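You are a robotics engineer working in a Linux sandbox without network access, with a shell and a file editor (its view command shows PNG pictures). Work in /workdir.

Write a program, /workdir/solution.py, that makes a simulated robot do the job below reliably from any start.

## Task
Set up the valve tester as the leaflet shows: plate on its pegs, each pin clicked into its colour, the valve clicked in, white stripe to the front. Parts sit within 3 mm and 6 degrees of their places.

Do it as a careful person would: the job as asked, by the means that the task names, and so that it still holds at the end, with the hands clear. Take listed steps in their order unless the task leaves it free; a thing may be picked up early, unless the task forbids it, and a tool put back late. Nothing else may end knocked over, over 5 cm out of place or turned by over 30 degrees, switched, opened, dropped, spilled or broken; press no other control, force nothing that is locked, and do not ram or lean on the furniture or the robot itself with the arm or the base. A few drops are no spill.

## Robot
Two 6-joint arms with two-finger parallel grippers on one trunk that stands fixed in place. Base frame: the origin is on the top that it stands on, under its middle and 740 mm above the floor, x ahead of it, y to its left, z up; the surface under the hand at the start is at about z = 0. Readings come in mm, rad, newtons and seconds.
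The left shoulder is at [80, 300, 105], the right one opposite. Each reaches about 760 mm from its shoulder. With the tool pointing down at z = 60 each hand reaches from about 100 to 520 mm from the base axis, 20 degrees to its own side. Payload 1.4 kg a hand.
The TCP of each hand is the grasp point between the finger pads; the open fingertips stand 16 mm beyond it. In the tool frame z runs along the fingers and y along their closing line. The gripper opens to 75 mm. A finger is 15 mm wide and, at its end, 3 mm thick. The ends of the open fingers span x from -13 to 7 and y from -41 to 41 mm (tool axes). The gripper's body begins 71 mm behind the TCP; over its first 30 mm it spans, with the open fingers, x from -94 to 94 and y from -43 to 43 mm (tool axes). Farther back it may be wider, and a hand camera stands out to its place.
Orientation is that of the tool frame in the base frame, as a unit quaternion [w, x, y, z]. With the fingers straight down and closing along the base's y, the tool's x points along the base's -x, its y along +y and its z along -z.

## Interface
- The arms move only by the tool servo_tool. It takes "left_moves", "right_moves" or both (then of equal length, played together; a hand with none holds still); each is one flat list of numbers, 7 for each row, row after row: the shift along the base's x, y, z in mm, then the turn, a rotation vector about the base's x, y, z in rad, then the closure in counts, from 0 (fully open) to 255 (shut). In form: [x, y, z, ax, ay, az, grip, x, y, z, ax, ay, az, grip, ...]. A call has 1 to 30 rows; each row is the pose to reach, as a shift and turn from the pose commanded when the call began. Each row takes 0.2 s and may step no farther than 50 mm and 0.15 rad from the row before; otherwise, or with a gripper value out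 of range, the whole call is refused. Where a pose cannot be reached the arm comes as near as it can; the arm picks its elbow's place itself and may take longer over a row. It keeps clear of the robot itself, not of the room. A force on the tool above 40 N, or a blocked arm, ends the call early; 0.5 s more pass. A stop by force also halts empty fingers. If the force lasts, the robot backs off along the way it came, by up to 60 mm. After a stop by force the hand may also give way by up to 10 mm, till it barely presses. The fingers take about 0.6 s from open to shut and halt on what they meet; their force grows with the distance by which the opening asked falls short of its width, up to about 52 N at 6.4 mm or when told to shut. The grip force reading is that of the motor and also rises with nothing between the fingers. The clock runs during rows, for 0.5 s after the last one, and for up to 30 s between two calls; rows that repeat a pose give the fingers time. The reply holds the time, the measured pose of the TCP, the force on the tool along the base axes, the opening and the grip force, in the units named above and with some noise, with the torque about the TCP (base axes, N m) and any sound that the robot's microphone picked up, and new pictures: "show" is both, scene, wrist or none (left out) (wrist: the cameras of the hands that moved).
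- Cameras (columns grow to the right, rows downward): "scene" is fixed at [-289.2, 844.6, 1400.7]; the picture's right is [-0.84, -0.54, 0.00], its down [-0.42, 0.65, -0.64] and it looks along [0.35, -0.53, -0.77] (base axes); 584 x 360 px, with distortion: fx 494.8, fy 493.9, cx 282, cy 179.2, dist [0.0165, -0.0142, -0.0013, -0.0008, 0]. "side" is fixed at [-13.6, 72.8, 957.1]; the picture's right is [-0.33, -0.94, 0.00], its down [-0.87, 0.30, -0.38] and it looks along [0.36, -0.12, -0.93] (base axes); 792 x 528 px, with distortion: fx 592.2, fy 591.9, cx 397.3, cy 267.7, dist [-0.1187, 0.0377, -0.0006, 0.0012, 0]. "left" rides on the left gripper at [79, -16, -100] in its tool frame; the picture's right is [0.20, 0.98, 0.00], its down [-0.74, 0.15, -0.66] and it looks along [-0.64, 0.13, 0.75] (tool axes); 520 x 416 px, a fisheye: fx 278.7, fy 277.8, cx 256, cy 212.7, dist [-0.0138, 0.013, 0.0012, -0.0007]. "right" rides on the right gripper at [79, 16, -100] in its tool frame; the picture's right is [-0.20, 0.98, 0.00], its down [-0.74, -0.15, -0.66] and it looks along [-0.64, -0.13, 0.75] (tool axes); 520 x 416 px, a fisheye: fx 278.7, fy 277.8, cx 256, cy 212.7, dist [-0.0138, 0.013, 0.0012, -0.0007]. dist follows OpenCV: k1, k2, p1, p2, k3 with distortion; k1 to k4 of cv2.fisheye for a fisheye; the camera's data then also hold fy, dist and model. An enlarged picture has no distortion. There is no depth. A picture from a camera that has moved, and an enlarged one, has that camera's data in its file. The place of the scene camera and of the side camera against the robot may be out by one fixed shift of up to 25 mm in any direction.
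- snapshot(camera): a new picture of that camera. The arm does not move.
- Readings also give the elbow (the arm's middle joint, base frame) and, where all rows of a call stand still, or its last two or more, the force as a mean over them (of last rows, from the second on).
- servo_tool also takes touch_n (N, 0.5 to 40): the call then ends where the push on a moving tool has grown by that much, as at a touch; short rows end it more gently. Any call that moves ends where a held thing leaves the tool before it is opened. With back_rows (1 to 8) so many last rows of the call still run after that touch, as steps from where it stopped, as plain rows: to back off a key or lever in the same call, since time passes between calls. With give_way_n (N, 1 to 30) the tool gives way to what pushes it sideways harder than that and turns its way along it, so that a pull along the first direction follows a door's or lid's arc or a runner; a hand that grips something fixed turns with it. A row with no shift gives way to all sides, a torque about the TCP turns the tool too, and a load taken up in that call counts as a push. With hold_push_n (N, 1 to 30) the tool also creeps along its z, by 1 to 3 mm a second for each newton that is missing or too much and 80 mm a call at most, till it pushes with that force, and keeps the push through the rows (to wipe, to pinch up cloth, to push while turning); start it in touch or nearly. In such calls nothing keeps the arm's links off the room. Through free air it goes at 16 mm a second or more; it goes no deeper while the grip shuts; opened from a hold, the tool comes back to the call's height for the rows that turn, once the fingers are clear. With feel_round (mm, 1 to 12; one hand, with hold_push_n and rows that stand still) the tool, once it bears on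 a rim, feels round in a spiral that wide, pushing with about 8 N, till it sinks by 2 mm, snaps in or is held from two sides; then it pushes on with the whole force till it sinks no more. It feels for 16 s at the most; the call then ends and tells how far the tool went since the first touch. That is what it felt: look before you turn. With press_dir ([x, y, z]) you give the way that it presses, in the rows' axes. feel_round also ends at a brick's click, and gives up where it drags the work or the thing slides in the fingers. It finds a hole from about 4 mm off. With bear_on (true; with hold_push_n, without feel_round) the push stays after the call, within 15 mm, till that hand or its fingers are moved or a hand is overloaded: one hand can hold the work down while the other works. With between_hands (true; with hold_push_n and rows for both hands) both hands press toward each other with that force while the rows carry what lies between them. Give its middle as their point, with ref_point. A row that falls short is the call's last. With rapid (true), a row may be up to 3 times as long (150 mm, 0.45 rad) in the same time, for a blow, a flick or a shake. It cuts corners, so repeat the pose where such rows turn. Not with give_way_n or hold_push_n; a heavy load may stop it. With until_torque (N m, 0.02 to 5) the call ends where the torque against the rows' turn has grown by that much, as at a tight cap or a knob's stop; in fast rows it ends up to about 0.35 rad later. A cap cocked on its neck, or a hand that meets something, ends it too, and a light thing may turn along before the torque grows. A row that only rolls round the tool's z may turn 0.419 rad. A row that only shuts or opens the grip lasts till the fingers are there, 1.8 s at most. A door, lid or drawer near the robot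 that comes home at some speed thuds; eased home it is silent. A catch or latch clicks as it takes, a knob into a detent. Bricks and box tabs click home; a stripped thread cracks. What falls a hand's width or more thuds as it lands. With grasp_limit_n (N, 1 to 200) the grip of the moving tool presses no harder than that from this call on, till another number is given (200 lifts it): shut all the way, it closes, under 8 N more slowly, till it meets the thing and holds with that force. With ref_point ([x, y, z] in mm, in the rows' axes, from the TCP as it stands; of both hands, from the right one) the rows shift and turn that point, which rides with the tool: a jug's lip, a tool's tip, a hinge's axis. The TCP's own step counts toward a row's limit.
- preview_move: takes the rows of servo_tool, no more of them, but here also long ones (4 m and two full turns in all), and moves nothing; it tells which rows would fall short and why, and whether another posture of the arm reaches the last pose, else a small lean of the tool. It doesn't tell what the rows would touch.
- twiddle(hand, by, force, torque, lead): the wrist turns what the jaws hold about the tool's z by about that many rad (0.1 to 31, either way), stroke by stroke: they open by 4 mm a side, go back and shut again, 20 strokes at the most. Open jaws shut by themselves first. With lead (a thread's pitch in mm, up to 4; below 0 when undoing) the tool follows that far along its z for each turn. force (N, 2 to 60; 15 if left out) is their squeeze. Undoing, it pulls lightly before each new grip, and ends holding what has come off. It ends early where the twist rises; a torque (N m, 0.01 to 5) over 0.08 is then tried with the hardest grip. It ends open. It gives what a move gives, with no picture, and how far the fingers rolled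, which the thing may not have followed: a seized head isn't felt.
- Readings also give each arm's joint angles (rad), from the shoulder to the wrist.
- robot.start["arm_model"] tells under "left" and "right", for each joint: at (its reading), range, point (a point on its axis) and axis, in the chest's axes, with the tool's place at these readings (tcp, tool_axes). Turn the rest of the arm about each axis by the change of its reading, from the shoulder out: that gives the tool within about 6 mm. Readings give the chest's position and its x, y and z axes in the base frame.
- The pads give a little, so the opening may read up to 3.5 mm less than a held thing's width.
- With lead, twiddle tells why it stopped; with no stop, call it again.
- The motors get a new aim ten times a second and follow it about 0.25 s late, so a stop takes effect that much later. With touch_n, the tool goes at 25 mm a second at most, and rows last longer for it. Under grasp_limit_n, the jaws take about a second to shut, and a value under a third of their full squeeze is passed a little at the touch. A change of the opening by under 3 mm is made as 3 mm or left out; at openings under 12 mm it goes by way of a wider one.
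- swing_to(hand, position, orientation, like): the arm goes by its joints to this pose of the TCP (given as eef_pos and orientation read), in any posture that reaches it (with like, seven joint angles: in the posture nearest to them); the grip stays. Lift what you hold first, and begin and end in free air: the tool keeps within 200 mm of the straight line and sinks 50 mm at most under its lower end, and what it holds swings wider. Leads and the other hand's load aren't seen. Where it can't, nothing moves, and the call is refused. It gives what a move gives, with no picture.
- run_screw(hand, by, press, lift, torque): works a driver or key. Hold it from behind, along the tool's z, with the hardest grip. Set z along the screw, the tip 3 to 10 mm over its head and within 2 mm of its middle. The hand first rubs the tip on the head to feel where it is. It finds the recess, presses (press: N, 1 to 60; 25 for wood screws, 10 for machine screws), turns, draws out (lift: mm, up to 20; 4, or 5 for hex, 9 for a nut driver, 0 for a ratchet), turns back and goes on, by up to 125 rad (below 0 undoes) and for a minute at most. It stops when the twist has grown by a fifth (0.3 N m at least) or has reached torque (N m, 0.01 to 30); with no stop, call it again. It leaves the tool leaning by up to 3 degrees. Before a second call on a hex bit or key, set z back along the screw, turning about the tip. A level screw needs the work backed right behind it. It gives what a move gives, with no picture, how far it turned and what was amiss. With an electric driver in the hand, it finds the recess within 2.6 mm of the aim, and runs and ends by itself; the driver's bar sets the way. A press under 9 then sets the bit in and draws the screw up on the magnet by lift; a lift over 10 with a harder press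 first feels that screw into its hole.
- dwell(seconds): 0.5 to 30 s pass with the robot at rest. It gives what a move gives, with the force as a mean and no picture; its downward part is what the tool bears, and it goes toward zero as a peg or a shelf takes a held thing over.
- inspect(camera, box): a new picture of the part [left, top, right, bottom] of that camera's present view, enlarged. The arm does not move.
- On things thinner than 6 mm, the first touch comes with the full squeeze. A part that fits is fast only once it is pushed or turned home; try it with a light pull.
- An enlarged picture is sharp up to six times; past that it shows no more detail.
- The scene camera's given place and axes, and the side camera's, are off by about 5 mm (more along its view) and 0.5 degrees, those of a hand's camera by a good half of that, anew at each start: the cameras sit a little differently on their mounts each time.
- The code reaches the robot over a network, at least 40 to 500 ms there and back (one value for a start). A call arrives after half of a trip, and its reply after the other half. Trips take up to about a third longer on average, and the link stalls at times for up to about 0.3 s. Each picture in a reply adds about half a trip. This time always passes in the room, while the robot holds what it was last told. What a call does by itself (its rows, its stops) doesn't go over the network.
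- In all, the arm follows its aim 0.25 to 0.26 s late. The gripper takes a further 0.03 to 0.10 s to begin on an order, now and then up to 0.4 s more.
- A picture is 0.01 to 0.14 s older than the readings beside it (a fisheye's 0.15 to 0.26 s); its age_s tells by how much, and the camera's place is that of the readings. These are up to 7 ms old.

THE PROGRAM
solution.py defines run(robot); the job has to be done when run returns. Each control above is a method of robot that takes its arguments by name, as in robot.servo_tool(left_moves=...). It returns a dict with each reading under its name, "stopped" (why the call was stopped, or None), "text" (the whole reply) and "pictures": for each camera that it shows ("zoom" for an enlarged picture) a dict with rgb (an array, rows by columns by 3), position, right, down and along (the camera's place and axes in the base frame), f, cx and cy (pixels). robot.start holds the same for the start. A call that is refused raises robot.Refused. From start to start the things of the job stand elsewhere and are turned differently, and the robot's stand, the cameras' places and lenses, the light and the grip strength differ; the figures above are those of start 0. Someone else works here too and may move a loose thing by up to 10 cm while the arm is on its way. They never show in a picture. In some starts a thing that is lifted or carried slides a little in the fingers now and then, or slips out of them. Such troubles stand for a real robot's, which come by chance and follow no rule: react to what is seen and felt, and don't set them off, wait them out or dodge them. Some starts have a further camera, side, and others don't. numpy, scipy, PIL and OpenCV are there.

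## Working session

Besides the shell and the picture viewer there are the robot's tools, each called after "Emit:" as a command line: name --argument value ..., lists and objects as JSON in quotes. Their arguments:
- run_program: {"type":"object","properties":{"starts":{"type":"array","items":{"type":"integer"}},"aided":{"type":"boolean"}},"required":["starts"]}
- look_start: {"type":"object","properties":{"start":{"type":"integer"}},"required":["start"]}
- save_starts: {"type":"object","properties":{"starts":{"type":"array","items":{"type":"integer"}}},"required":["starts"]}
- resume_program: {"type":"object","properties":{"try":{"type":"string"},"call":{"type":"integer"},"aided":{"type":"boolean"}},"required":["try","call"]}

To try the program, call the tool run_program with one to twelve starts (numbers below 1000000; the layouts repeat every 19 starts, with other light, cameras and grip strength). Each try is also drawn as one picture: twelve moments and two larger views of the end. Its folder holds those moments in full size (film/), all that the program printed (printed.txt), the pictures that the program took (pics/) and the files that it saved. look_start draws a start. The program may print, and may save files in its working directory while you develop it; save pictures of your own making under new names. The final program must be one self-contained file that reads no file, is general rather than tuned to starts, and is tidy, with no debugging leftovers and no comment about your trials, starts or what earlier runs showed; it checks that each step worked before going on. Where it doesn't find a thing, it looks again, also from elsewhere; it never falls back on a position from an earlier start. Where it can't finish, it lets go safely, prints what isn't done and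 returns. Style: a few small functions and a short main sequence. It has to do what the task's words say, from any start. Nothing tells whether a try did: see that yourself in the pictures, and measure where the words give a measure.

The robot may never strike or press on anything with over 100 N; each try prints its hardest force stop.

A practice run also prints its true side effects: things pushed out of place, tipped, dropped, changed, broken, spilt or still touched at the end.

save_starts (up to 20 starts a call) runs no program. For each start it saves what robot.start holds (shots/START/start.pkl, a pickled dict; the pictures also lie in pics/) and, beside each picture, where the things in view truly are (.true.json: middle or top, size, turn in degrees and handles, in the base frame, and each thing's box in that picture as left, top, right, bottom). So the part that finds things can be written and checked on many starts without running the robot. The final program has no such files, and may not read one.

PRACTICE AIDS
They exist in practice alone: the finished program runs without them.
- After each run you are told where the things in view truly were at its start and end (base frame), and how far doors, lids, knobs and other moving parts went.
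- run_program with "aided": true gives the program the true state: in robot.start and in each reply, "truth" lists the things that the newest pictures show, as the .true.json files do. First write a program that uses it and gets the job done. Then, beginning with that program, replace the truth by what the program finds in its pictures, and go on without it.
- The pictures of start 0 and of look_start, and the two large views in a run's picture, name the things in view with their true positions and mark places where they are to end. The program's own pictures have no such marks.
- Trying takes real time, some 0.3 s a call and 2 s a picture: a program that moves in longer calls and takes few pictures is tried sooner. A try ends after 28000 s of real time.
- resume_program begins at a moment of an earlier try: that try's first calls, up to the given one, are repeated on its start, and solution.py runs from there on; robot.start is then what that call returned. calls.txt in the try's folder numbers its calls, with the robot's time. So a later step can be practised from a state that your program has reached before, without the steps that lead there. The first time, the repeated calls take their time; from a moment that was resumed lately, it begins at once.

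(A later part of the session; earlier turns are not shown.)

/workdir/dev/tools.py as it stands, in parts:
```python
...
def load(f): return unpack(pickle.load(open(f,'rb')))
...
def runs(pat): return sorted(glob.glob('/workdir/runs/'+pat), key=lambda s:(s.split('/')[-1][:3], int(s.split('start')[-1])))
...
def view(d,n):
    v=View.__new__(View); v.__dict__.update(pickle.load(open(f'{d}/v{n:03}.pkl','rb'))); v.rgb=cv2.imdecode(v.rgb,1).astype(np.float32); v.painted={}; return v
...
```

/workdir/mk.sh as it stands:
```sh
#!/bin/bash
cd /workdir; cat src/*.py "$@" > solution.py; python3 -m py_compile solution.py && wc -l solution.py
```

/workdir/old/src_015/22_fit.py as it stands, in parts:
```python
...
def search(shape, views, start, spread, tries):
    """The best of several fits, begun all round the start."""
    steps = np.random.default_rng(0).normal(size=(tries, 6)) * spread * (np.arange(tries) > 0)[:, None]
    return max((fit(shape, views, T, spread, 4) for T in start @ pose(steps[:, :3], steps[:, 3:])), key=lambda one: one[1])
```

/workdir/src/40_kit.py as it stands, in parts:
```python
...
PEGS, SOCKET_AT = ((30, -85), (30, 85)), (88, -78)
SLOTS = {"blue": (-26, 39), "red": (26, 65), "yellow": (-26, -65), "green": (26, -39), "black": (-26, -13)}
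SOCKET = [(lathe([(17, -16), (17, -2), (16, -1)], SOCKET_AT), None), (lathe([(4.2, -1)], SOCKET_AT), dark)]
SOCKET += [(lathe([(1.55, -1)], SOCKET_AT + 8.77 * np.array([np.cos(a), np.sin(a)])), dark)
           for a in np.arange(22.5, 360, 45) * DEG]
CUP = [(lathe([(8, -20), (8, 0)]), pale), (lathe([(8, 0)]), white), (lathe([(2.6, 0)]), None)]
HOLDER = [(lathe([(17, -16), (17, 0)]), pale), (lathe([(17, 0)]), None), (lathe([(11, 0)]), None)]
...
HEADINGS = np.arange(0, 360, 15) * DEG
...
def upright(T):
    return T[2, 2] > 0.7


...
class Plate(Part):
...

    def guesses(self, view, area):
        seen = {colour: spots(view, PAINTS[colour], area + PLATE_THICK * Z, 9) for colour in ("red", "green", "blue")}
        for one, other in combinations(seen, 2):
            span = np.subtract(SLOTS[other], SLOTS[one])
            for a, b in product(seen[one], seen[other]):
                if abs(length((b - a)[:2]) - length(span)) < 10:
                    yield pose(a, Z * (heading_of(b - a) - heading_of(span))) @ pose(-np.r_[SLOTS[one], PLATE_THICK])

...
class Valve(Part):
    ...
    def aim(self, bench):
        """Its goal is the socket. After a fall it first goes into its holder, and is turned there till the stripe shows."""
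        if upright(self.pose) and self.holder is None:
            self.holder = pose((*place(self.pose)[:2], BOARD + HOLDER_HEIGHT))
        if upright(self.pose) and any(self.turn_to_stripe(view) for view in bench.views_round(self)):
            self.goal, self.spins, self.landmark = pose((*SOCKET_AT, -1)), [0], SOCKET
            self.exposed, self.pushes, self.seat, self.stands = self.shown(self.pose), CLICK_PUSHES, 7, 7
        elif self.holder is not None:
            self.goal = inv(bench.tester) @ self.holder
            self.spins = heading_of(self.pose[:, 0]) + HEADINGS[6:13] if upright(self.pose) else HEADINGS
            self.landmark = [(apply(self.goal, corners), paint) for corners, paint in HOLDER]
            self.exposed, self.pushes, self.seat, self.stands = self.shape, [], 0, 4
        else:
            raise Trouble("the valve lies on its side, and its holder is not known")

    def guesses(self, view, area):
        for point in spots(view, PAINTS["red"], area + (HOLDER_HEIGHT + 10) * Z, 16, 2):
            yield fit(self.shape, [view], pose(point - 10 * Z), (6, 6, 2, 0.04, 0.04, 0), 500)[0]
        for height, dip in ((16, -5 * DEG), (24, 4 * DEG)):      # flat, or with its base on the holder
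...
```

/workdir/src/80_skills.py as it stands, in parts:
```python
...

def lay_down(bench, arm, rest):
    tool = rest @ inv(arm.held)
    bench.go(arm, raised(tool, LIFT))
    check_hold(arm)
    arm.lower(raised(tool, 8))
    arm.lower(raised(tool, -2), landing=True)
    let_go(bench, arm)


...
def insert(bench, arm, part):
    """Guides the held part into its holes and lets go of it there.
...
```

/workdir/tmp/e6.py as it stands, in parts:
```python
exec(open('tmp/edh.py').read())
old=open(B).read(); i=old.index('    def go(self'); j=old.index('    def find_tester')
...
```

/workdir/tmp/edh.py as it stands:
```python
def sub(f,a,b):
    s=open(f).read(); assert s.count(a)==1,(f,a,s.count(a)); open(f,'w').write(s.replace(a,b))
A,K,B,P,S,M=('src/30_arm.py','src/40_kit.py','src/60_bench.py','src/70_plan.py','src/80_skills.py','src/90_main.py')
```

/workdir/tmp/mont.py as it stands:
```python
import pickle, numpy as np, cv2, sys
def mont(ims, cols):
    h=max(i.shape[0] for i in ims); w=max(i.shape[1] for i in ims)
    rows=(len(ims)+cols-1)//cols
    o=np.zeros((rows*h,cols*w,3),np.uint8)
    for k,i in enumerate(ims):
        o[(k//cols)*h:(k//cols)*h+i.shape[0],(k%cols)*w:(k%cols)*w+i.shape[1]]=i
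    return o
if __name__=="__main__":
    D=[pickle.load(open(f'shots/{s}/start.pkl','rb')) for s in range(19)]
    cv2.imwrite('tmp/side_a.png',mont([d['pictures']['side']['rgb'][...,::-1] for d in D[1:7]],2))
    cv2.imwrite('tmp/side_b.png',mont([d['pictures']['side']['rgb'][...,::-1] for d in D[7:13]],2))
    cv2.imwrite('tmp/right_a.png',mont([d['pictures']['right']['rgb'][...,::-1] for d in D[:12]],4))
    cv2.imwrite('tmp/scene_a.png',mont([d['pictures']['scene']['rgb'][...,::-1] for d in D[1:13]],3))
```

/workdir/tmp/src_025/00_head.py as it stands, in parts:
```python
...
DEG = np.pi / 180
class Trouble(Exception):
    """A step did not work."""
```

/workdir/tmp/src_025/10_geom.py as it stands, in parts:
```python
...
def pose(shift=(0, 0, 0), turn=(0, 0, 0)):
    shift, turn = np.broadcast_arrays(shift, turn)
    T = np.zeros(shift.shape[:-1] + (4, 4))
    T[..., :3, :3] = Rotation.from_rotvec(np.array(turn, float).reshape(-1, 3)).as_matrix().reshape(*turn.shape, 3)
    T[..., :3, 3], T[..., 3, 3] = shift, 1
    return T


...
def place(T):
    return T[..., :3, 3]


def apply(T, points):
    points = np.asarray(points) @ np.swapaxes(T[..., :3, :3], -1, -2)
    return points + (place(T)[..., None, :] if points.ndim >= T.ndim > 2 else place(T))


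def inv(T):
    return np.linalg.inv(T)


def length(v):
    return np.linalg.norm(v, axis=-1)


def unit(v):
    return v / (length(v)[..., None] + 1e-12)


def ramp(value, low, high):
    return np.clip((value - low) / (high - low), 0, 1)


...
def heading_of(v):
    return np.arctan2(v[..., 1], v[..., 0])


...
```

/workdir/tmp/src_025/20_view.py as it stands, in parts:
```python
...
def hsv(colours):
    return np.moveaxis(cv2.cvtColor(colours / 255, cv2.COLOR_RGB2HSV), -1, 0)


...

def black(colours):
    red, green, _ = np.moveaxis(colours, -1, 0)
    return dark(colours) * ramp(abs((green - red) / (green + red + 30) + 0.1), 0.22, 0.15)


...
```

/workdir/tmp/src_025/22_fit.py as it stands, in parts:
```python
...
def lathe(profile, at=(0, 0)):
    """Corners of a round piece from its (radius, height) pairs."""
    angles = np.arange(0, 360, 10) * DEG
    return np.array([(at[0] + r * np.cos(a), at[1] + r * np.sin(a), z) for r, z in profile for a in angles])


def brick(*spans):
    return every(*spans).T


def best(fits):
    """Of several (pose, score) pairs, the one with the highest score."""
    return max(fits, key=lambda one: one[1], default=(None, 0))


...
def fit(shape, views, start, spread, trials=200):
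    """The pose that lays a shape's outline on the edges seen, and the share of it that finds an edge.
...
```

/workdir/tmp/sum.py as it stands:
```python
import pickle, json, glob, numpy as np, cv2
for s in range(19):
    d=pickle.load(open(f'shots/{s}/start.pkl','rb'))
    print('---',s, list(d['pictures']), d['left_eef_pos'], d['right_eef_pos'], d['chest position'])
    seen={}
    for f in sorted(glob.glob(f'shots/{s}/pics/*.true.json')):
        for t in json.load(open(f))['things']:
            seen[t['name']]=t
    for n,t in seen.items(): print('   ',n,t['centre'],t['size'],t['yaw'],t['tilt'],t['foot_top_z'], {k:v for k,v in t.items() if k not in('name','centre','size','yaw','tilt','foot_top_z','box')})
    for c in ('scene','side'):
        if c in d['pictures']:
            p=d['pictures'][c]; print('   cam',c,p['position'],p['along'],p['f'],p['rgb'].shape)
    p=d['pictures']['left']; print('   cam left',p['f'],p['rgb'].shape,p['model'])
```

View /workdir/tmp/m.png

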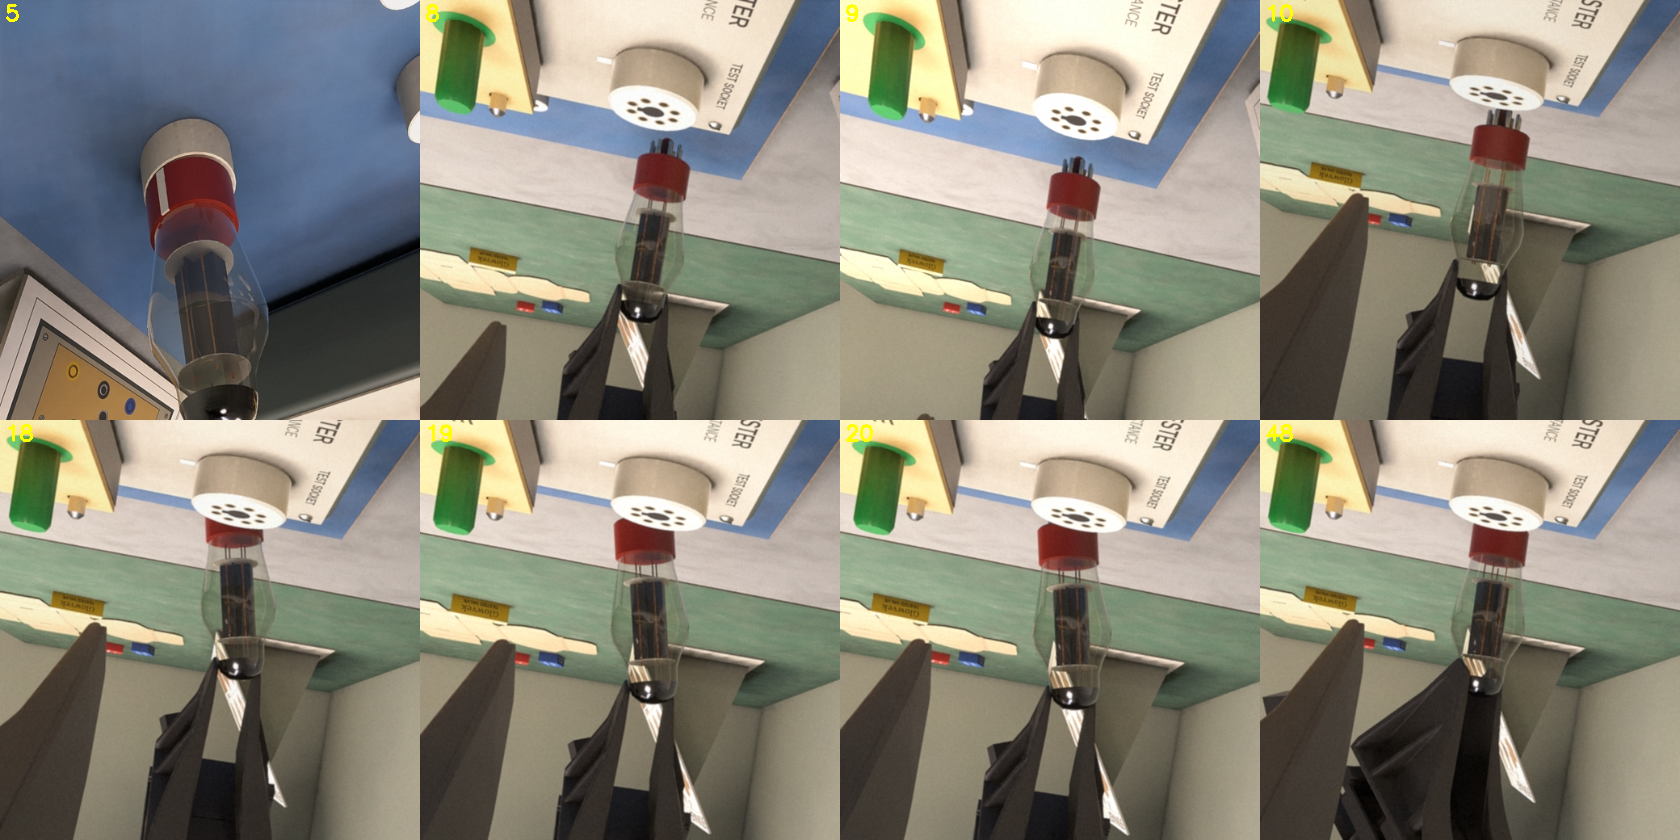

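```bash
cd /workdir && export OMP_NUM_THREADS=1 && cat > tmp/a6.py <<'E'
exec(open('dev/tools.py').read())
import re
def shaded(c): return ramp(hsv(c)[2],.85,.55)
def shaded2(c): return ramp(hsv(c)[2],.75,.45)
def trial(v,tester,paint):
    lm=[(c,p and paint) for c,p in SOCKET]; steps=np.arange(-6,7,3)
    starts=pose(brick(steps,steps,(0,))@v.camera[:3,:3].T)@tester
    fs=[fit(lm,[v],T,(1.5,1.5,1.5,0,0,0),100) for T in starts]
    T,s=best(fs); tgt=apply(tester,(*SOCKET_AT,0)); sight=unit(tgt-place(v.camera))
    def across(d): return d-sight*(d@sight)
    others=[sc for U,sc in fs if length(across(place(U)-place(T)))>2.5]
    return f'{s:.2f}/{max(others,default=0):.2f} {across(place(T)-place(tester)).round(1)}'
cases=[('runs/029_start219',n) for n in (8,9,10,18,19,20,48)]
for d in runs('025_*')[:12]:
    t=open(d+'/out.txt').read()
    if '===== valve' not in t: continue
    m=re.search(r"fit measure \['l(\d+) .*'r(\d+)",t.split('===== valve')[1])
    if m: cases+=[(d,int(m[1])-2),(d,int(m[1])-1),(d,int(m[2]))]
for d,n in cases:
    tester=pickle.load(open(glob.glob(d+'/plan*.pkl')[0],'rb'))['tester']; v=view(d,n)
    print(d[-12:],n,v.side[0],' | '.join(trial(v,tester,p) for p in (dark,shaded2,shaded)),flush=True)
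E
python3 tmp/a6.py
```

```text
029_start219 8 l 0.42/0.16 [-2.6  0.7 -1.8] | 0.92/0.31 [-2.8  0.7 -1.8] | 0.96/0.33 [-2.8  0.7 -1.8]
029_start219 9 l 0.29/0.16 [-2.8  0.7 -2.1] | 0.84/0.33 [-2.7  0.7 -2.1] | 0.92/0.35 [-2.7  0.8 -2.1]
029_start219 10 l 0.29/0.19 [-3.1  0.5 -2.1] | 0.74/0.29 [-3.2  0.5 -2. ] | 0.88/0.34 [-3.4  0.5 -2. ]
029_start219 18 l 0.28/0.18 [-2.9  0.6 -2.2] | 0.73/0.31 [-3.   0.6 -2.2] | 0.87/0.39 [-3.   0.6 -2.2]
029_start219 19 l 0.24/0.17 [-2.8  0.5 -2.1] | 0.68/0.30 [-2.9  0.5 -2.2] | 0.83/0.35 [-2.9  0.5 -2.2]
029_start219 20 l 0.23/0.18 [-2.8  0.5 -2. ] | 0.67/0.27 [-2.9  0.5 -2. ] | 0.83/0.32 [-2.9  0.5 -2. ]
029_start219 48 l 0.27/0.16 [-3.   0.5 -2.1] | 0.74/0.31 [-3.1  0.5 -2.1] | 0.86/0.34 [-3.1  0.5 -2.1]
025_start209 137 l 0.85/0.29 [-2.7 -0.6 -2.1] | 0.97/0.33 [-2.8 -0.6 -2.1] | 0.97/0.34 [-2.8 -0.6 -2.1]
025_start209 138 r 0.97/0.33 [-1.4  0.4 -0.9] | 0.97/0.34 [-1.4  0.4 -0.9] | 0.97/0.35 [-1.4  0.4 -0.9]
025_start209 140 r 0.75/0.30 [0.5 0.3 0.4] | 0.73/0.32 [0.5 0.3 0.4] | 0.73/0.32 [0.5 0.3 0.4]
025_start210 167 l 0.88/0.29 [-2.3  0.3 -2.2] | 0.97/0.32 [-2.3  0.3 -2.2] | 0.88/0.31 [-2.4  0.3 -2.2]
025_start210 168 r 0.97/0.33 [0.2 1.7 0.3] | 0.97/0.33 [0.2 1.7 0.3] | 0.98/0.35 [0.2 1.7 0.3]
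025_start210 170 r 0.66/0.30 [ 0.2 -0.1  0.2] | 0.62/0.35 [ 0.3 -0.1  0.2] | 0.60/0.35 [ 0.2 -0.1  0.2]
025_start211 145 l 0.98/0.36 [-3.2 -0.2 -1.7] | 0.95/0.37 [-3.2 -0.2 -1.7] | 0.82/0.33 [-3.2 -0.2 -1.7]
025_start211 146 r 0.98/0.34 [-1.2 -0.1 -0.8] | 0.98/0.35 [-1.2 -0.1 -0.8] | 0.98/0.35 [-1.2 -0.1 -0.8]
025_start211 148 r 0.67/0.28 [ 0.5 -0.5  0.3] | 0.63/0.29 [ 0.5 -0.5  0.3] | 0.59/0.29 [ 0.5 -0.5  0.3]
025_start212 160 l 0.95/0.32 [-2.5 -0.4 -2.1] | 0.97/0.34 [-2.5 -0.4 -2. ] | 0.94/0.33 [-2.5 -0.4 -2.1]
025_start212 161 r 0.95/0.28 [-1.7 -0.3 -1.1] | 0.95/0.29 [-1.7 -0.3 -1.1] | 0.95/0.29 [-1.7 -0.3 -1.1]
025_start212 163 r 0.75/0.28 [0.3 0.8 0.4] | 0.68/0.26 [0.3 0.8 0.4] | 0.61/0.25 [0.2 0.9 0.4]
025_start213 114 l 0.92/0.31 [-2.5 -0.9 -1.3] | 0.94/0.31 [-2.5 -0.9 -1.3] | 0.83/0.29 [-2.5 -0.8 -1.3]
025_start213 115 r 0.96/0.32 [-1.3 -1.  -1. ] | 0.97/0.32 [-1.3 -1.1 -1. ] | 0.96/0.33 [-1.3 -1.1 -1. ]
025_start213 117 r 0.77/0.32 [-0.4  0.5 -0.1] | 0.71/0.33 [-0.4  0.6 -0.1] | 0.67/0.31 [-0.4  0.5 -0.1]
025_start215 114 l 0.92/0.37 [-2.4 -0.7 -1.5] | 0.97/0.38 [-2.4 -0.7 -1.5] | 0.96/0.39 [-2.4 -0.7 -1.5]
025_start215 115 r 0.96/0.31 [-2.   0.6 -1. ] | 0.96/0.32 [-2.   0.6 -1. ] | 0.96/0.32 [-2.   0.6 -1. ]
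025_start215 117 r 0.64/0.31 [0.6 0.7 0.6] | 0.62/0.30 [0.6 0.7 0.6] | 0.61/0.31 [0.6 0.7 0.6]
025_start217 93 l 0.91/0.32 [-3.7 -0.5 -1.4] | 0.96/0.33 [-3.7 -0.5 -1.4] | 0.93/0.33 [-3.7 -0.5 -1.4]
025_start217 94 r 0.95/0.35 [-2.2 -0.  -1.3] | 0.95/0.36 [-2.2 -0.  -1.3] | 0.95/0.36 [-2.2 -0.  -1.3]
025_start217 96 r 0.71/0.31 [0.6 0.6 0.5] | 0.67/0.29 [0.6 0.6 0.5] | 0.64/0.29 [0.6 0.6 0.5]
025_start218 116 l 0.97/0.36 [-2.8  0.5 -2.8] | 0.97/0.37 [-2.8  0.5 -2.8] | 0.95/0.38 [-2.8  0.5 -2.8]
025_start218 117 r 0.97/0.35 [-0.3 -0.6 -0.1] | 0.98/0.36 [-0.3 -0.6 -0.1] | 0.98/0.36 [-0.3 -0.6 -0.1]
025_start218 119 r 0.76/0.34 [-0.1 -0.2 -0. ] | 0.73/0.35 [-0.  -0.2 -0. ] | 0.70/0.34 [-0.  -0.2 -0. ]
025_start219 151 l 0.00/0.00 [-2.5 -5.9 -5.3] | 0.00/0.00 [-2.5 -5.9 -5.3] | 0.00/0.00 [-2.5 -5.9 -5.3]
025_start219 152 r 0.17/0.16 [-2.8  0.1 -2.8] | 0.33/0.29 [-2.7  0.5  0.5] | 0.42/0.39 [-2.7  0.4  0.1]
025_start219 154 r 0.38/0.38 [-2.9  0.5 -4.2] | 0.58/0.55 [-2.8  0.5 -4.1] | 0.58/0.55 [-2.7  0.5 -4.1]
025_start220 132 l 0.92/0.34 [-3.2 -0.6 -0.7] | 0.97/0.36 [-3.1 -0.6 -0.7] | 0.97/0.35 [-3.2 -0.6 -0.7]
025_start220 133 r 0.95/0.33 [-0.8 -0.5 -0.5] | 0.95/0.33 [-0.8 -0.5 -0.5] | 0.95/0.34 [-0.8 -0.5 -0.5]
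025_start220 135 r 0.65/0.29 [ 0.4 -0.1  0.3] | 0.61/0.27 [ 0.4 -0.1  0.3] | 0.59/0.27 [ 0.4 -0.   0.3]
025_start221 127 l 0.96/0.36 [-3.  -0.  -1.9] | 0.97/0.37 [-3.1 -0.  -1.9] | 0.96/0.37 [-3.  -0.  -1.9]
025_start221 128 r 0.98/0.33 [-0.8  0.4 -0.3] | 0.98/0.34 [-0.8  0.3 -0.4] | 0.95/0.35 [-0.8  0.3 -0.4]
025_start221 130 r 0.67/0.35 [0.1 0.6 0.2] | 0.64/0.35 [0.  0.6 0.2] | 0.59/0.33 [0.1 0.5 0.2]
```

```bash
cd /workdir && export OMP_NUM_THREADS=1 && cat > tmp/e7.py <<'E'
exec(open('tmp/edh.py').read())
sub('src/20_view.py','''def black(colours):''','''def shaded(colours):
    return ramp(hsv(colours)[2], 0.75, 0.45)


def black(colours):''')
sub(K,"(lathe([(4.2, -1)], SOCKET_AT), dark)","(lathe([(4.2, -1)], SOCKET_AT), shaded)")
sub(K,"np.sin(a)])), dark)\n           for a","np.sin(a)])), shaded)\n           for a")
old=open(K).read(); i=old.index('        elif self.holder is not None:'); j=old.index('    def guesses',i)
open(K,'w').write(old[:i]+'''        elif self.holder is not None:
            self.aim_at_holder(bench, heading_of(self.pose[:, 0]) + HEADINGS[6:13] if upright(self.pose) else HEADINGS)
        else:
            raise Trouble("the valve lies on its side, and its holder is not known")

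    def aim_at_holder(self, bench, spins):
        self.goal, self.spins = inv(bench.tester) @ self.holder, spins
        self.landmark = [(apply(self.goal, corners), paint) for corners, paint in HOLDER]
        self.exposed, self.pushes, self.seat, self.stands = self.shape, [], 0, 4

'''+old[j:])
sub(S,'''def lay_down(bench, arm, rest):
''','''def lay_down(bench, arm, rest):
    if isinstance(arm.load, Valve) and upright(rest):      # its holder is too narrow to be met blindly
        arm.load.aim_at_holder(bench, heading_of(rest[:, 0]) + np.array([-10, 0, 10]) * DEG)
        return insert(bench, arm, arm.load)
''')
E
python3 tmp/e7.py; python3 dev/resume.py 025_start219 plan762
```

```text
1493 solution.py
```

Emit:
resume_program --try "025_start219" --call 762

```text
start 219: the program ran to its end; ended at 1295 s after 69 calls; force stops 0; side effects: none; picture: runs/030_start219/film.png
truly, at the start (base frame, mm): punched test plate middle [307.0, 237.0, 21.0], turned -86.0 degrees; red pin middle [257.0, -243.0, 17.0], turned 128.0 degrees; blue pin middle [276.0, -284.0, 17.0], turned -32.0 degrees; black pin middle [242.0, -305.0, 34.0], turned -90.0 degrees; green pin middle [242.0, -205.0, 34.0], turned -90.0 degrees; yellow pin middle [292.0, -230.0, 34.0], turned -90.0 degrees; red based valve middle [372.0, -250.0, 67.0], turned -65.0 degrees; card valve tester middle [312.0, -25.0, 58.0], turned -90.0 degrees; blue job board middle [307.0, -25.0, 16.0], turned -90.0 degrees; valve tester leaflet middle [563.0, -28.0, 133.0], turned -91.0 degrees
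truly, at the end (base frame, mm): punched test plate middle [274.0, -25.0, 105.0], turned -90.0 degrees; red pin middle [300.0, 40.0, 101.0], turned -145.0 degrees; blue pin middle [248.0, 14.0, 101.0], turned -47.0 degrees; black pin middle [248.0, -38.0, 101.0], turned -89.0 degrees; green pin middle [300.0, -64.0, 101.0], turned -90.0 degrees; yellow pin middle [248.0, -90.0, 101.0], turned -74.0 degrees; red based valve middle [362.0, -103.0, 135.0], turned -90.0 degrees; card valve tester middle [312.0, -25.0, 58.0], turned -90.0 degrees; blue job board middle [307.0, -25.0, 16.0], turned -90.0 degrees; valve tester leaflet middle [564.0, -27.0, 133.0], turned -91.0 degrees
```

```bash
cd /workdir && ./mk.sh dev/harness.py && cat dev/sum.py
```

```text
1477 solution.py
import sys,glob,re
for d in sorted(glob.glob('/workdir/runs/'+sys.argv[1]+'*'),key=lambda s:int(s.split('start')[-1])):
    n=int(d.split('start')[-1]); s=f'{n}(L{n%19}):'
    try: L=open(d+'/out.txt').read().split('\n')
    except FileNotFoundError: print(s,'none'); continue
    for l in L:
        c=re.match(r'\s*\[(\d+)',l); c=c.group(1) if c else ''
        if '=====' in l: s+=' |'+l.split('===== ')[1][:3]
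        elif '-- lay_down' in l: s+=' lay'
        elif 'TROUBLE' in l: s+=f' !{c}:'+l.split('TROUBLE ')[1].replace('the ','')[:42]
        elif 'GAVE UP' in l or 'CRASH' in l: s+=' '+l.split('] ')[1][:7]
        elif 'heard' in l and 'snap' not in l: s+=f' <{c}:'+l.split("'heard': ")[1][:-1]+'>'
        elif 'inserted' in l: s+=' ok'
        elif 'NOT HOME' in l: s+=' nh'
        elif 'blocked at' in l and float(l.split()[-1].strip('[]') or l.split()[-2])>4.5: s+=' b'
        elif 'end;' in l: s+=' '+l.replace('end; pictures','pics')
    print(s)
```

Emit:
run_program --starts '[222,223,224,225,226,227,228,229,230,231,232,233]'

```text
start 222: the program ran to its end; ended at 1050 s after 561 calls; force stops 0; side effects: none; picture: runs/031_start222/film.png
truly, at the start (base frame, mm): punched test plate middle [357.0, 287.0, 21.0], turned -86.0 degrees; red pin middle [292.0, -205.0, 34.0], turned -90.0 degrees; blue pin middle [342.0, -230.0, 34.0], turned -90.0 degrees; black pin middle [282.0, -265.0, 17.0], turned -97.0 degrees; green pin middle [292.0, -155.0, 34.0], turned -90.0 degrees; yellow pin middle [342.0, -180.0, 34.0], turned -90.0 degrees; red based valve middle [422.0, -200.0, 67.0], turned -65.0 degrees; card valve tester middle [362.0, 25.0, 58.0], turned -90.0 degrees; blue job board middle [357.0, 25.0, 16.0], turned -90.0 degrees; valve tester leaflet middle [625.0, 53.0, 133.0], turned -91.0 degrees
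truly, at the end (base frame, mm): punched test plate middle [324.0, 25.0, 105.0], turned -90.0 degrees; red pin middle [350.0, 90.0, 101.0], turned -74.0 degrees; blue pin middle [298.0, 64.0, 101.0], turned -59.0 degrees; black pin middle [298.0, 12.0, 101.0], turned -128.0 degrees; green pin middle [350.0, -14.0, 101.0], turned -58.0 degrees; yellow pin middle [298.0, -40.0, 101.0], turned -89.0 degrees; red based valve middle [412.0, -53.0, 135.0], turned -90.0 degrees; card valve tester middle [362.0, 25.0, 58.0], turned -90.0 degrees; blue job board middle [357.0, 25.0, 16.0], turned -90.0 degrees; valve tester leaflet middle [625.0, 53.0, 133.0], turned -91.0 degrees

start 223: the program ran to its end; ended at 976 s after 681 calls; force stops 0; side effects: none; picture: runs/031_start223/film.png
truly, at the start (base frame, mm): punched test plate middle [294.0, 288.0, 21.0], turned -168.0 degrees; red pin middle [242.0, -205.0, 34.0], turned -90.0 degrees; blue pin middle [292.0, -230.0, 34.0], turned -90.0 degrees; black pin middle [259.0, -258.0, 17.0], turned 6.0 degrees; green pin middle [264.0, -140.0, 17.0], turned 21.0 degrees; yellow pin middle [292.0, -180.0, 34.0], turned -90.0 degrees; red based valve middle [372.0, -200.0, 67.0], turned -65.0 degrees; card valve tester middle [312.0, 25.0, 58.0], turned -90.0 degrees; blue job board middle [307.0, 25.0, 16.0], turned -90.0 degrees; valve tester leaflet middle [563.0, 0.0, 133.0], turned -89.0 degrees
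truly, at the end (base frame, mm): punched test plate middle [274.0, 25.0, 105.0], turned -90.0 degrees; red pin middle [300.0, 90.0, 101.0], turned -91.0 degrees; blue pin middle [248.0, 64.0, 101.0], turned -91.0 degrees; black pin middle [248.0, 12.0, 101.0], turned -148.0 degrees; green pin middle [300.0, -14.0, 101.0], turned 163.0 degrees; yellow pin middle [248.0, -40.0, 101.0], turned -62.0 degrees; red based valve middle [362.0, -53.0, 135.0], turned -90.0 degrees; card valve tester middle [312.0, 25.0, 58.0], turned -90.0 degrees; blue job board middle [307.0, 25.0, 16.0], turned -90.0 degrees; valve tester leaflet middle [563.0, 0.0, 133.0], turned -89.0 degrees

start 224: the program ran to its end; ended at 947 s after 552 calls; force stops 0; side effects: none; picture: runs/031_start224/film.png
truly, at the start (base frame, mm): punched test plate middle [364.0, 248.0, 21.0], turned 104.0 degrees; red pin middle [292.0, -255.0, 34.0], turned -90.0 degrees; blue pin middle [342.0, -280.0, 34.0], turned -90.0 degrees; black pin middle [292.0, -305.0, 34.0], turned -90.0 degrees; green pin middle [292.0, -205.0, 34.0], turned -90.0 degrees; yellow pin middle [341.0, -215.0, 17.0], turned 147.0 degrees; red based valve middle [422.0, -250.0, 67.0], turned -65.0 degrees; card valve tester middle [362.0, -25.0, 58.0], turned -90.0 degrees; blue job board middle [357.0, -25.0, 16.0], turned -90.0 degrees; valve tester leaflet middle [619.0, -9.0, 133.0], turned -92.0 degrees
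truly, at the end (base frame, mm): punched test plate middle [324.0, -25.0, 105.0], turned -90.0 degrees; red pin middle [350.0, 40.0, 101.0], turned -91.0 degrees; blue pin middle [298.0, 14.0, 101.0], turned -77.0 degrees; black pin middle [298.0, -38.0, 101.0], turned -94.0 degrees; green pin middle [350.0, -64.0, 101.0], turned -92.0 degrees; yellow pin middle [298.0, -90.0, 101.0], turned 124.0 degrees; red based valve middle [412.0, -103.0, 135.0], turned -90.0 degrees; card valve tester middle [362.0, -25.0, 58.0], turned -90.0 degrees; blue job board middle [357.0, -25.0, 16.0], turned -90.0 degrees; valve tester leaflet middle [619.0, -9.0, 133.0], turned -92.0 degrees
Setback: the plate is not where it was.

start 225: the program ran to its end; ended at 1010 s after 597 calls; force stops 0; side effects: none; picture: runs/031_start225/film.png
truly, at the start (base frame, mm): punched test plate middle [357.0, 237.0, 21.0], turned -86.0 degrees; red pin middle [292.0, -255.0, 34.0], turned -90.0 degrees; blue pin middle [342.0, -280.0, 34.0], turned -90.0 degrees; black pin middle [310.0, -288.0, 17.0], turned 37.0 degrees; green pin middle [292.0, -205.0, 34.0], turned -90.0 degrees; yellow pin middle [354.0, -240.0, 17.0], turned 124.0 degrees; red based valve middle [422.0, -250.0, 67.0], turned -65.0 degrees; card valve tester middle [362.0, -25.0, 58.0], turned -90.0 degrees; blue job board middle [357.0, -25.0, 16.0], turned -90.0 degrees; valve tester leaflet middle [625.0, -35.0, 133.0], turned -90.0 degrees
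truly, at the end (base frame, mm): punched test plate middle [325.0, -25.0, 105.0], turned -90.0 degrees; red pin middle [350.0, 40.0, 101.0], turned -90.0 degrees; blue pin middle [298.0, 14.0, 101.0], turned -75.0 degrees; black pin middle [298.0, -38.0, 101.0], turned 78.0 degrees; green pin middle [350.0, -64.0, 101.0], turned -91.0 degrees; yellow pin middle [298.0, -90.0, 101.0], turned -118.0 degrees; red based valve middle [412.0, -103.0, 135.0], turned -90.0 degrees; card valve tester middle [362.0, -25.0, 58.0], turned -90.0 degrees; blue job board middle [357.0, -25.0, 16.0], turned -90.0 degrees; valve tester leaflet middle [625.0, -35.0, 133.0], turned -90.0 degrees
Setback: the yellow pin is not between the fingers.

start 226: the program ran to its end; ended at 1172 s after 660 calls; force stops 0; side effects: none; picture: runs/031_start226/film.png
truly, at the start (base frame, mm): punched test plate middle [357.0, 337.0, 21.0], turned -86.0 degrees; red pin middle [292.0, -155.0, 34.0], turned -90.0 degrees; blue pin middle [324.0, -168.0, 17.0], turned 20.0 degrees; black pin middle [292.0, -205.0, 34.0], turned -90.0 degrees; green pin middle [276.0, -120.0, 17.0], turned 10.0 degrees; yellow pin middle [342.0, -130.0, 34.0], turned -90.0 degrees; red based valve middle [422.0, -150.0, 67.0], turned -65.0 degrees; card valve tester middle [362.0, 75.0, 58.0], turned -90.0 degrees; blue job board middle [357.0, 75.0, 16.0], turned -90.0 degrees; valve tester leaflet middle [623.0, 90.0, 133.0], turned -91.0 degrees
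truly, at the end (base frame, mm): punched test plate middle [325.0, 75.0, 105.0], turned -90.0 degrees; red pin middle [350.0, 140.0, 101.0], turned -30.0 degrees; black pin middle [298.0, 62.0, 101.0], turned -61.0 degrees; green pin middle [350.0, 36.0, 101.0], turned 124.0 degrees; red based valve middle [412.0, -3.0, 135.0], turned -90.0 degrees; card valve tester middle [362.0, 75.0, 58.0], turned -90.0 degrees; blue job board middle [357.0, 75.0, 16.0], turned -90.0 degrees; valve tester leaflet middle [623.0, 90.0, 133.0], turned -91.0 degrees
Setback: the left camera has nowhere to look from.
Setback: the left camera has nowhere to look from.

start 227: the program ran to its end; ended at 1004 s after 535 calls; force stops 0; side effects: none; picture: runs/031_start227/film.png
truly, at the start (base frame, mm): punched test plate middle [307.0, 237.0, 21.0], turned -86.0 degrees; red pin middle [242.0, -255.0, 34.0], turned -90.0 degrees; blue pin middle [292.0, -280.0, 34.0], turned -90.0 degrees; black pin middle [242.0, -305.0, 34.0], turned -90.0 degrees; green pin middle [242.0, -205.0, 34.0], turned -90.0 degrees; yellow pin middle [282.0, -216.0, 17.0], turned 168.0 degrees; red based valve middle [372.0, -250.0, 67.0], turned -65.0 degrees; card valve tester middle [312.0, -25.0, 58.0], turned -90.0 degrees; blue job board middle [307.0, -25.0, 16.0], turned -90.0 degrees; valve tester leaflet middle [564.0, -22.0, 133.0], turned -91.0 degrees
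truly, at the end (base frame, mm): punched test plate middle [274.0, -25.0, 105.0], turned -90.0 degrees; red pin middle [300.0, 40.0, 101.0], turned -91.0 degrees; blue pin middle [248.0, 14.0, 101.0], turned -90.0 degrees; black pin middle [248.0, -38.0, 101.0], turned -120.0 degrees; green pin middle [300.0, -64.0, 101.0], turned -91.0 degrees; yellow pin middle [365.0, -228.0, 17.0], turned -86.0 degrees; red based valve middle [362.0, -103.0, 135.0], turned -90.0 degrees; card valve tester middle [312.0, -25.0, 58.0], turned -90.0 degrees; blue job board middle [307.0, -25.0, 16.0], turned -90.0 degrees; valve tester leaflet middle [564.0, -22.0, 133.0], turned -91.0 degrees
Setback: the yellow pin is not between the fingers.
Setback: the left arm falls short.
Setback: no grip reaches the yellow pin.
Setback: the yellow pin is not between the fingers.
Setback: no grip reaches the yellow pin.
Setback: no grip reaches the yellow pin.
Setback: no grip reaches the yellow pin.
Setback: no grip reaches the yellow pin.

start 228: the program ran to its end; ended at 970 s after 625 calls; force stops 0; side effects: none; picture: runs/031_start228/film.png
truly, at the start (base frame, mm): punched test plate middle [353.0, 255.0, 21.0], turned -70.0 degrees; red pin middle [283.0, -239.0, 17.0], turned 102.0 degrees; blue pin middle [342.0, -280.0, 34.0], turned -90.0 degrees; black pin middle [292.0, -305.0, 34.0], turned -90.0 degrees; green pin middle [278.0, -204.0, 17.0], turned 35.0 degrees; yellow pin middle [342.0, -230.0, 34.0], turned -90.0 degrees; red based valve middle [422.0, -250.0, 67.0], turned -65.0 degrees; card valve tester middle [362.0, -25.0, 58.0], turned -90.0 degrees; blue job board middle [357.0, -25.0, 16.0], turned -90.0 degrees; valve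 tester leaflet middle [619.0, 1.0, 133.0], turned -92.0 degrees
truly, at the end (base frame, mm): punched test plate middle [324.0, -25.0, 105.0], turned -90.0 degrees; red pin middle [350.0, 40.0, 101.0], turned 163.0 degrees; blue pin middle [298.0, 14.0, 101.0], turned -74.0 degrees; black pin middle [298.0, -38.0, 101.0], turned -89.0 degrees; green pin middle [350.0, -64.0, 101.0], turned -116.0 degrees; yellow pin middle [298.0, -90.0, 101.0], turned -89.0 degrees; red based valve middle [412.0, -103.0, 135.0], turned -89.0 degrees; card valve tester middle [362.0, -25.0, 58.0], turned -90.0 degrees; blue job board middle [357.0, -25.0, 16.0], turned -90.0 degrees

start 229: the program ran to its end; ended at 1183 s after 926 calls; force stops 0; side effects: none; picture: runs/031_start229/film.png
truly, at the start (base frame, mm): punched test plate middle [346.0, 301.0, 21.0], turned 148.0 degrees; red pin middle [292.0, -205.0, 34.0], turned -90.0 degrees; blue pin middle [325.0, -223.0, 17.0], turned 4.0 degrees; black pin middle [292.0, -255.0, 34.0], turned -90.0 degrees; green pin middle [283.0, -134.0, 17.0], turned -2.0 degrees; yellow pin middle [321.0, -179.0, 17.0], turned -95.0 degrees; red based valve middle [422.0, -200.0, 67.0], turned -65.0 degrees; card valve tester middle [362.0, 25.0, 58.0], turned -90.0 degrees; blue job board middle [357.0, 25.0, 16.0], turned -90.0 degrees; valve tester leaflet middle [627.0, 41.0, 133.0], turned -90.0 degrees
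truly, at the end (base frame, mm): punched test plate middle [324.0, 26.0, 105.0], turned -90.0 degrees; red pin middle [350.0, 90.0, 101.0], turned -38.0 degrees; blue pin middle [298.0, 64.0, 101.0], turned -162.0 degrees; black pin middle [299.0, 12.0, 101.0], turned -91.0 degrees; green pin middle [350.0, -14.0, 101.0], turned -152.0 degrees; yellow pin middle [298.0, -40.0, 101.0], turned -148.0 degrees; red based valve middle [412.0, -53.0, 135.0], turned -90.0 degrees; card valve tester middle [362.0, 25.0, 58.0], turned -90.0 degrees; blue job board middle [357.0, 25.0, 16.0], turned -90.0 degrees; valve tester leaflet middle [627.0, 41.0, 133.0], turned -90.0 degrees

start 230: the program ran to its end; ended at 1346 s after 672 calls; force stops 0; side effects: none; picture: runs/031_start230/film.png
truly, at the start (base frame, mm): punched test plate middle [357.0, 187.0, 21.0], turned -86.0 degrees; red pin middle [292.0, -305.0, 34.0], turned -90.0 degrees; blue pin middle [353.0, -341.0, 17.0], turned 115.0 degrees; black pin middle [277.0, -334.0, 17.0], turned -56.0 degrees; green pin middle [282.0, -277.0, 17.0], turned 27.0 degrees; yellow pin middle [342.0, -280.0, 34.0], turned -90.0 degrees; red based valve middle [422.0, -302.0, 67.0], turned -62.0 degrees; card valve tester middle [362.0, -75.0, 58.0], turned -90.0 degrees; blue job board middle [357.0, -75.0, 16.0], turned -90.0 degrees; valve tester leaflet middle [622.0, -90.0, 133.0], turned -91.0 degrees
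truly, at the end (base frame, mm): punched test plate middle [324.0, -75.0, 105.0], turned -90.0 degrees; red pin middle [350.0, -10.0, 101.0], turned -88.0 degrees; blue pin middle [298.0, -36.0, 101.0], turned 169.0 degrees; black pin middle [298.0, -88.0, 101.0], turned 169.0 degrees; green pin middle [350.0, -114.0, 101.0], turned 67.0 degrees; yellow pin middle [298.0, -140.0, 101.0], turned -89.0 degrees; red based valve middle [412.0, -153.0, 135.0], turned -90.0 degrees; card valve tester middle [362.0, -75.0, 58.0], turned -90.0 degrees; blue job board middle [357.0, -75.0, 16.0], turned -90.0 degrees; valve tester leaflet middle [622.0, -90.0, 133.0], turned -91.0 degrees
Setback: the green pin is not where it was.

start 231: the program ran to its end; ended at 991 s after 549 calls; force stops 0; side effects: none; picture: runs/031_start231/film.png
truly, at the start (base frame, mm): punched test plate middle [357.0, 287.0, 21.0], turned -86.0 degrees; red pin middle [292.0, -205.0, 34.0], turned -90.0 degrees; blue pin middle [342.0, -230.0, 34.0], turned -90.0 degrees; black pin middle [295.0, -275.0, 17.0], turned 40.0 degrees; green pin middle [292.0, -155.0, 34.0], turned -90.0 degrees; yellow pin middle [342.0, -180.0, 34.0], turned -90.0 degrees; red based valve middle [422.0, -200.0, 67.0], turned -65.0 degrees; card valve tester middle [362.0, 25.0, 58.0], turned -90.0 degrees; blue job board middle [357.0, 25.0, 16.0], turned -90.0 degrees; valve tester leaflet middle [618.0, -2.0, 133.0], turned -91.0 degrees
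truly, at the end (base frame, mm): punched test plate middle [324.0, 25.0, 105.0], turned -90.0 degrees; red pin middle [350.0, 90.0, 101.0], turned -75.0 degrees; blue pin middle [298.0, 64.0, 101.0], turned -60.0 degrees; black pin middle [298.0, 12.0, 101.0], turned -96.0 degrees; green pin middle [350.0, -14.0, 101.0], turned -90.0 degrees; yellow pin middle [298.0, -40.0, 101.0], turned -90.0 degrees; red based valve middle [412.0, -53.0, 135.0], turned -91.0 degrees; card valve tester middle [362.0, 25.0, 58.0], turned -90.0 degrees; blue job board middle [357.0, 25.0, 16.0], turned -90.0 degrees

start 232: the program ran to its end; ended at 749 s after 524 calls; force stops 0; side effects: none; picture: runs/031_start232/film.png
truly, at the start (base frame, mm): punched test plate middle [349.0, 298.0, 21.0], turned 18.0 degrees; red pin middle [292.0, -205.0, 34.0], turned -90.0 degrees; blue pin middle [342.0, -230.0, 34.0], turned -90.0 degrees; black pin middle [292.0, -255.0, 34.0], turned -90.0 degrees; green pin middle [274.0, -175.0, 17.0], turned 38.0 degrees; yellow pin middle [342.0, -180.0, 34.0], turned -90.0 degrees; red based valve middle [422.0, -200.0, 67.0], turned -65.0 degrees; card valve tester middle [362.0, 25.0, 58.0], turned -90.0 degrees; blue job board middle [357.0, 25.0, 16.0], turned -90.0 degrees; valve tester leaflet middle [612.0, 24.0, 133.0], turned -90.0 degrees
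truly, at the end (base frame, mm): punched test plate middle [325.0, 25.0, 105.0], turned -90.0 degrees; red pin middle [350.0, 90.0, 101.0], turned -73.0 degrees; blue pin middle [298.0, 64.0, 101.0], turned -59.0 degrees; black pin middle [298.0, 12.0, 101.0], turned -87.0 degrees; green pin middle [350.0, -14.0, 101.0], turned -132.0 degrees; yellow pin middle [298.0, -40.0, 101.0], turned -88.0 degrees; red based valve middle [412.0, -53.0, 135.0], turned -90.0 degrees; card valve tester middle [362.0, 25.0, 58.0], turned -90.0 degrees; blue job board middle [357.0, 25.0, 16.0], turned -90.0 degrees; valve tester leaflet middle [612.0, 24.0, 133.0], turned -90.0 degrees

start 233: the program ran to its end; ended at 882 s after 579 calls; force stops 0; side effects: none; picture: runs/031_start233/film.png
truly, at the start (base frame, mm): punched test plate middle [305.0, 271.0, 21.0], turned -162.0 degrees; red pin middle [242.0, -205.0, 34.0], turned -90.0 degrees; blue pin middle [292.0, -230.0, 34.0], turned -90.0 degrees; black pin middle [242.0, -255.0, 34.0], turned -90.0 degrees; green pin middle [242.0, -155.0, 34.0], turned -90.0 degrees; yellow pin middle [292.0, -180.0, 34.0], turned -90.0 degrees; red based valve middle [372.0, -200.0, 67.0], turned -65.0 degrees; card valve tester middle [312.0, 25.0, 58.0], turned -90.0 degrees; blue job board middle [307.0, 25.0, 16.0], turned -90.0 degrees; valve tester leaflet middle [564.0, 32.0, 133.0], turned -88.0 degrees
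truly, at the end (base frame, mm): punched test plate middle [274.0, 25.0, 105.0], turned -90.0 degrees; red pin middle [300.0, 90.0, 101.0], turned -46.0 degrees; blue pin middle [248.0, 64.0, 101.0], turned -1.0 degrees; black pin middle [248.0, 12.0, 101.0], turned -89.0 degrees; green pin middle [300.0, -14.0, 101.0], turned -76.0 degrees; yellow pin middle [248.0, -40.0, 101.0], turned -75.0 degrees; red based valve middle [362.0, -53.0, 135.0], turned -90.0 degrees; card valve tester middle [312.0, 25.0, 58.0], turned -90.0 degrees; blue job board middle [307.0, 25.0, 16.0], turned -90.0 degrees; valve tester leaflet middle [564.0, 32.0, 133.0], turned -88.0 degrees
```

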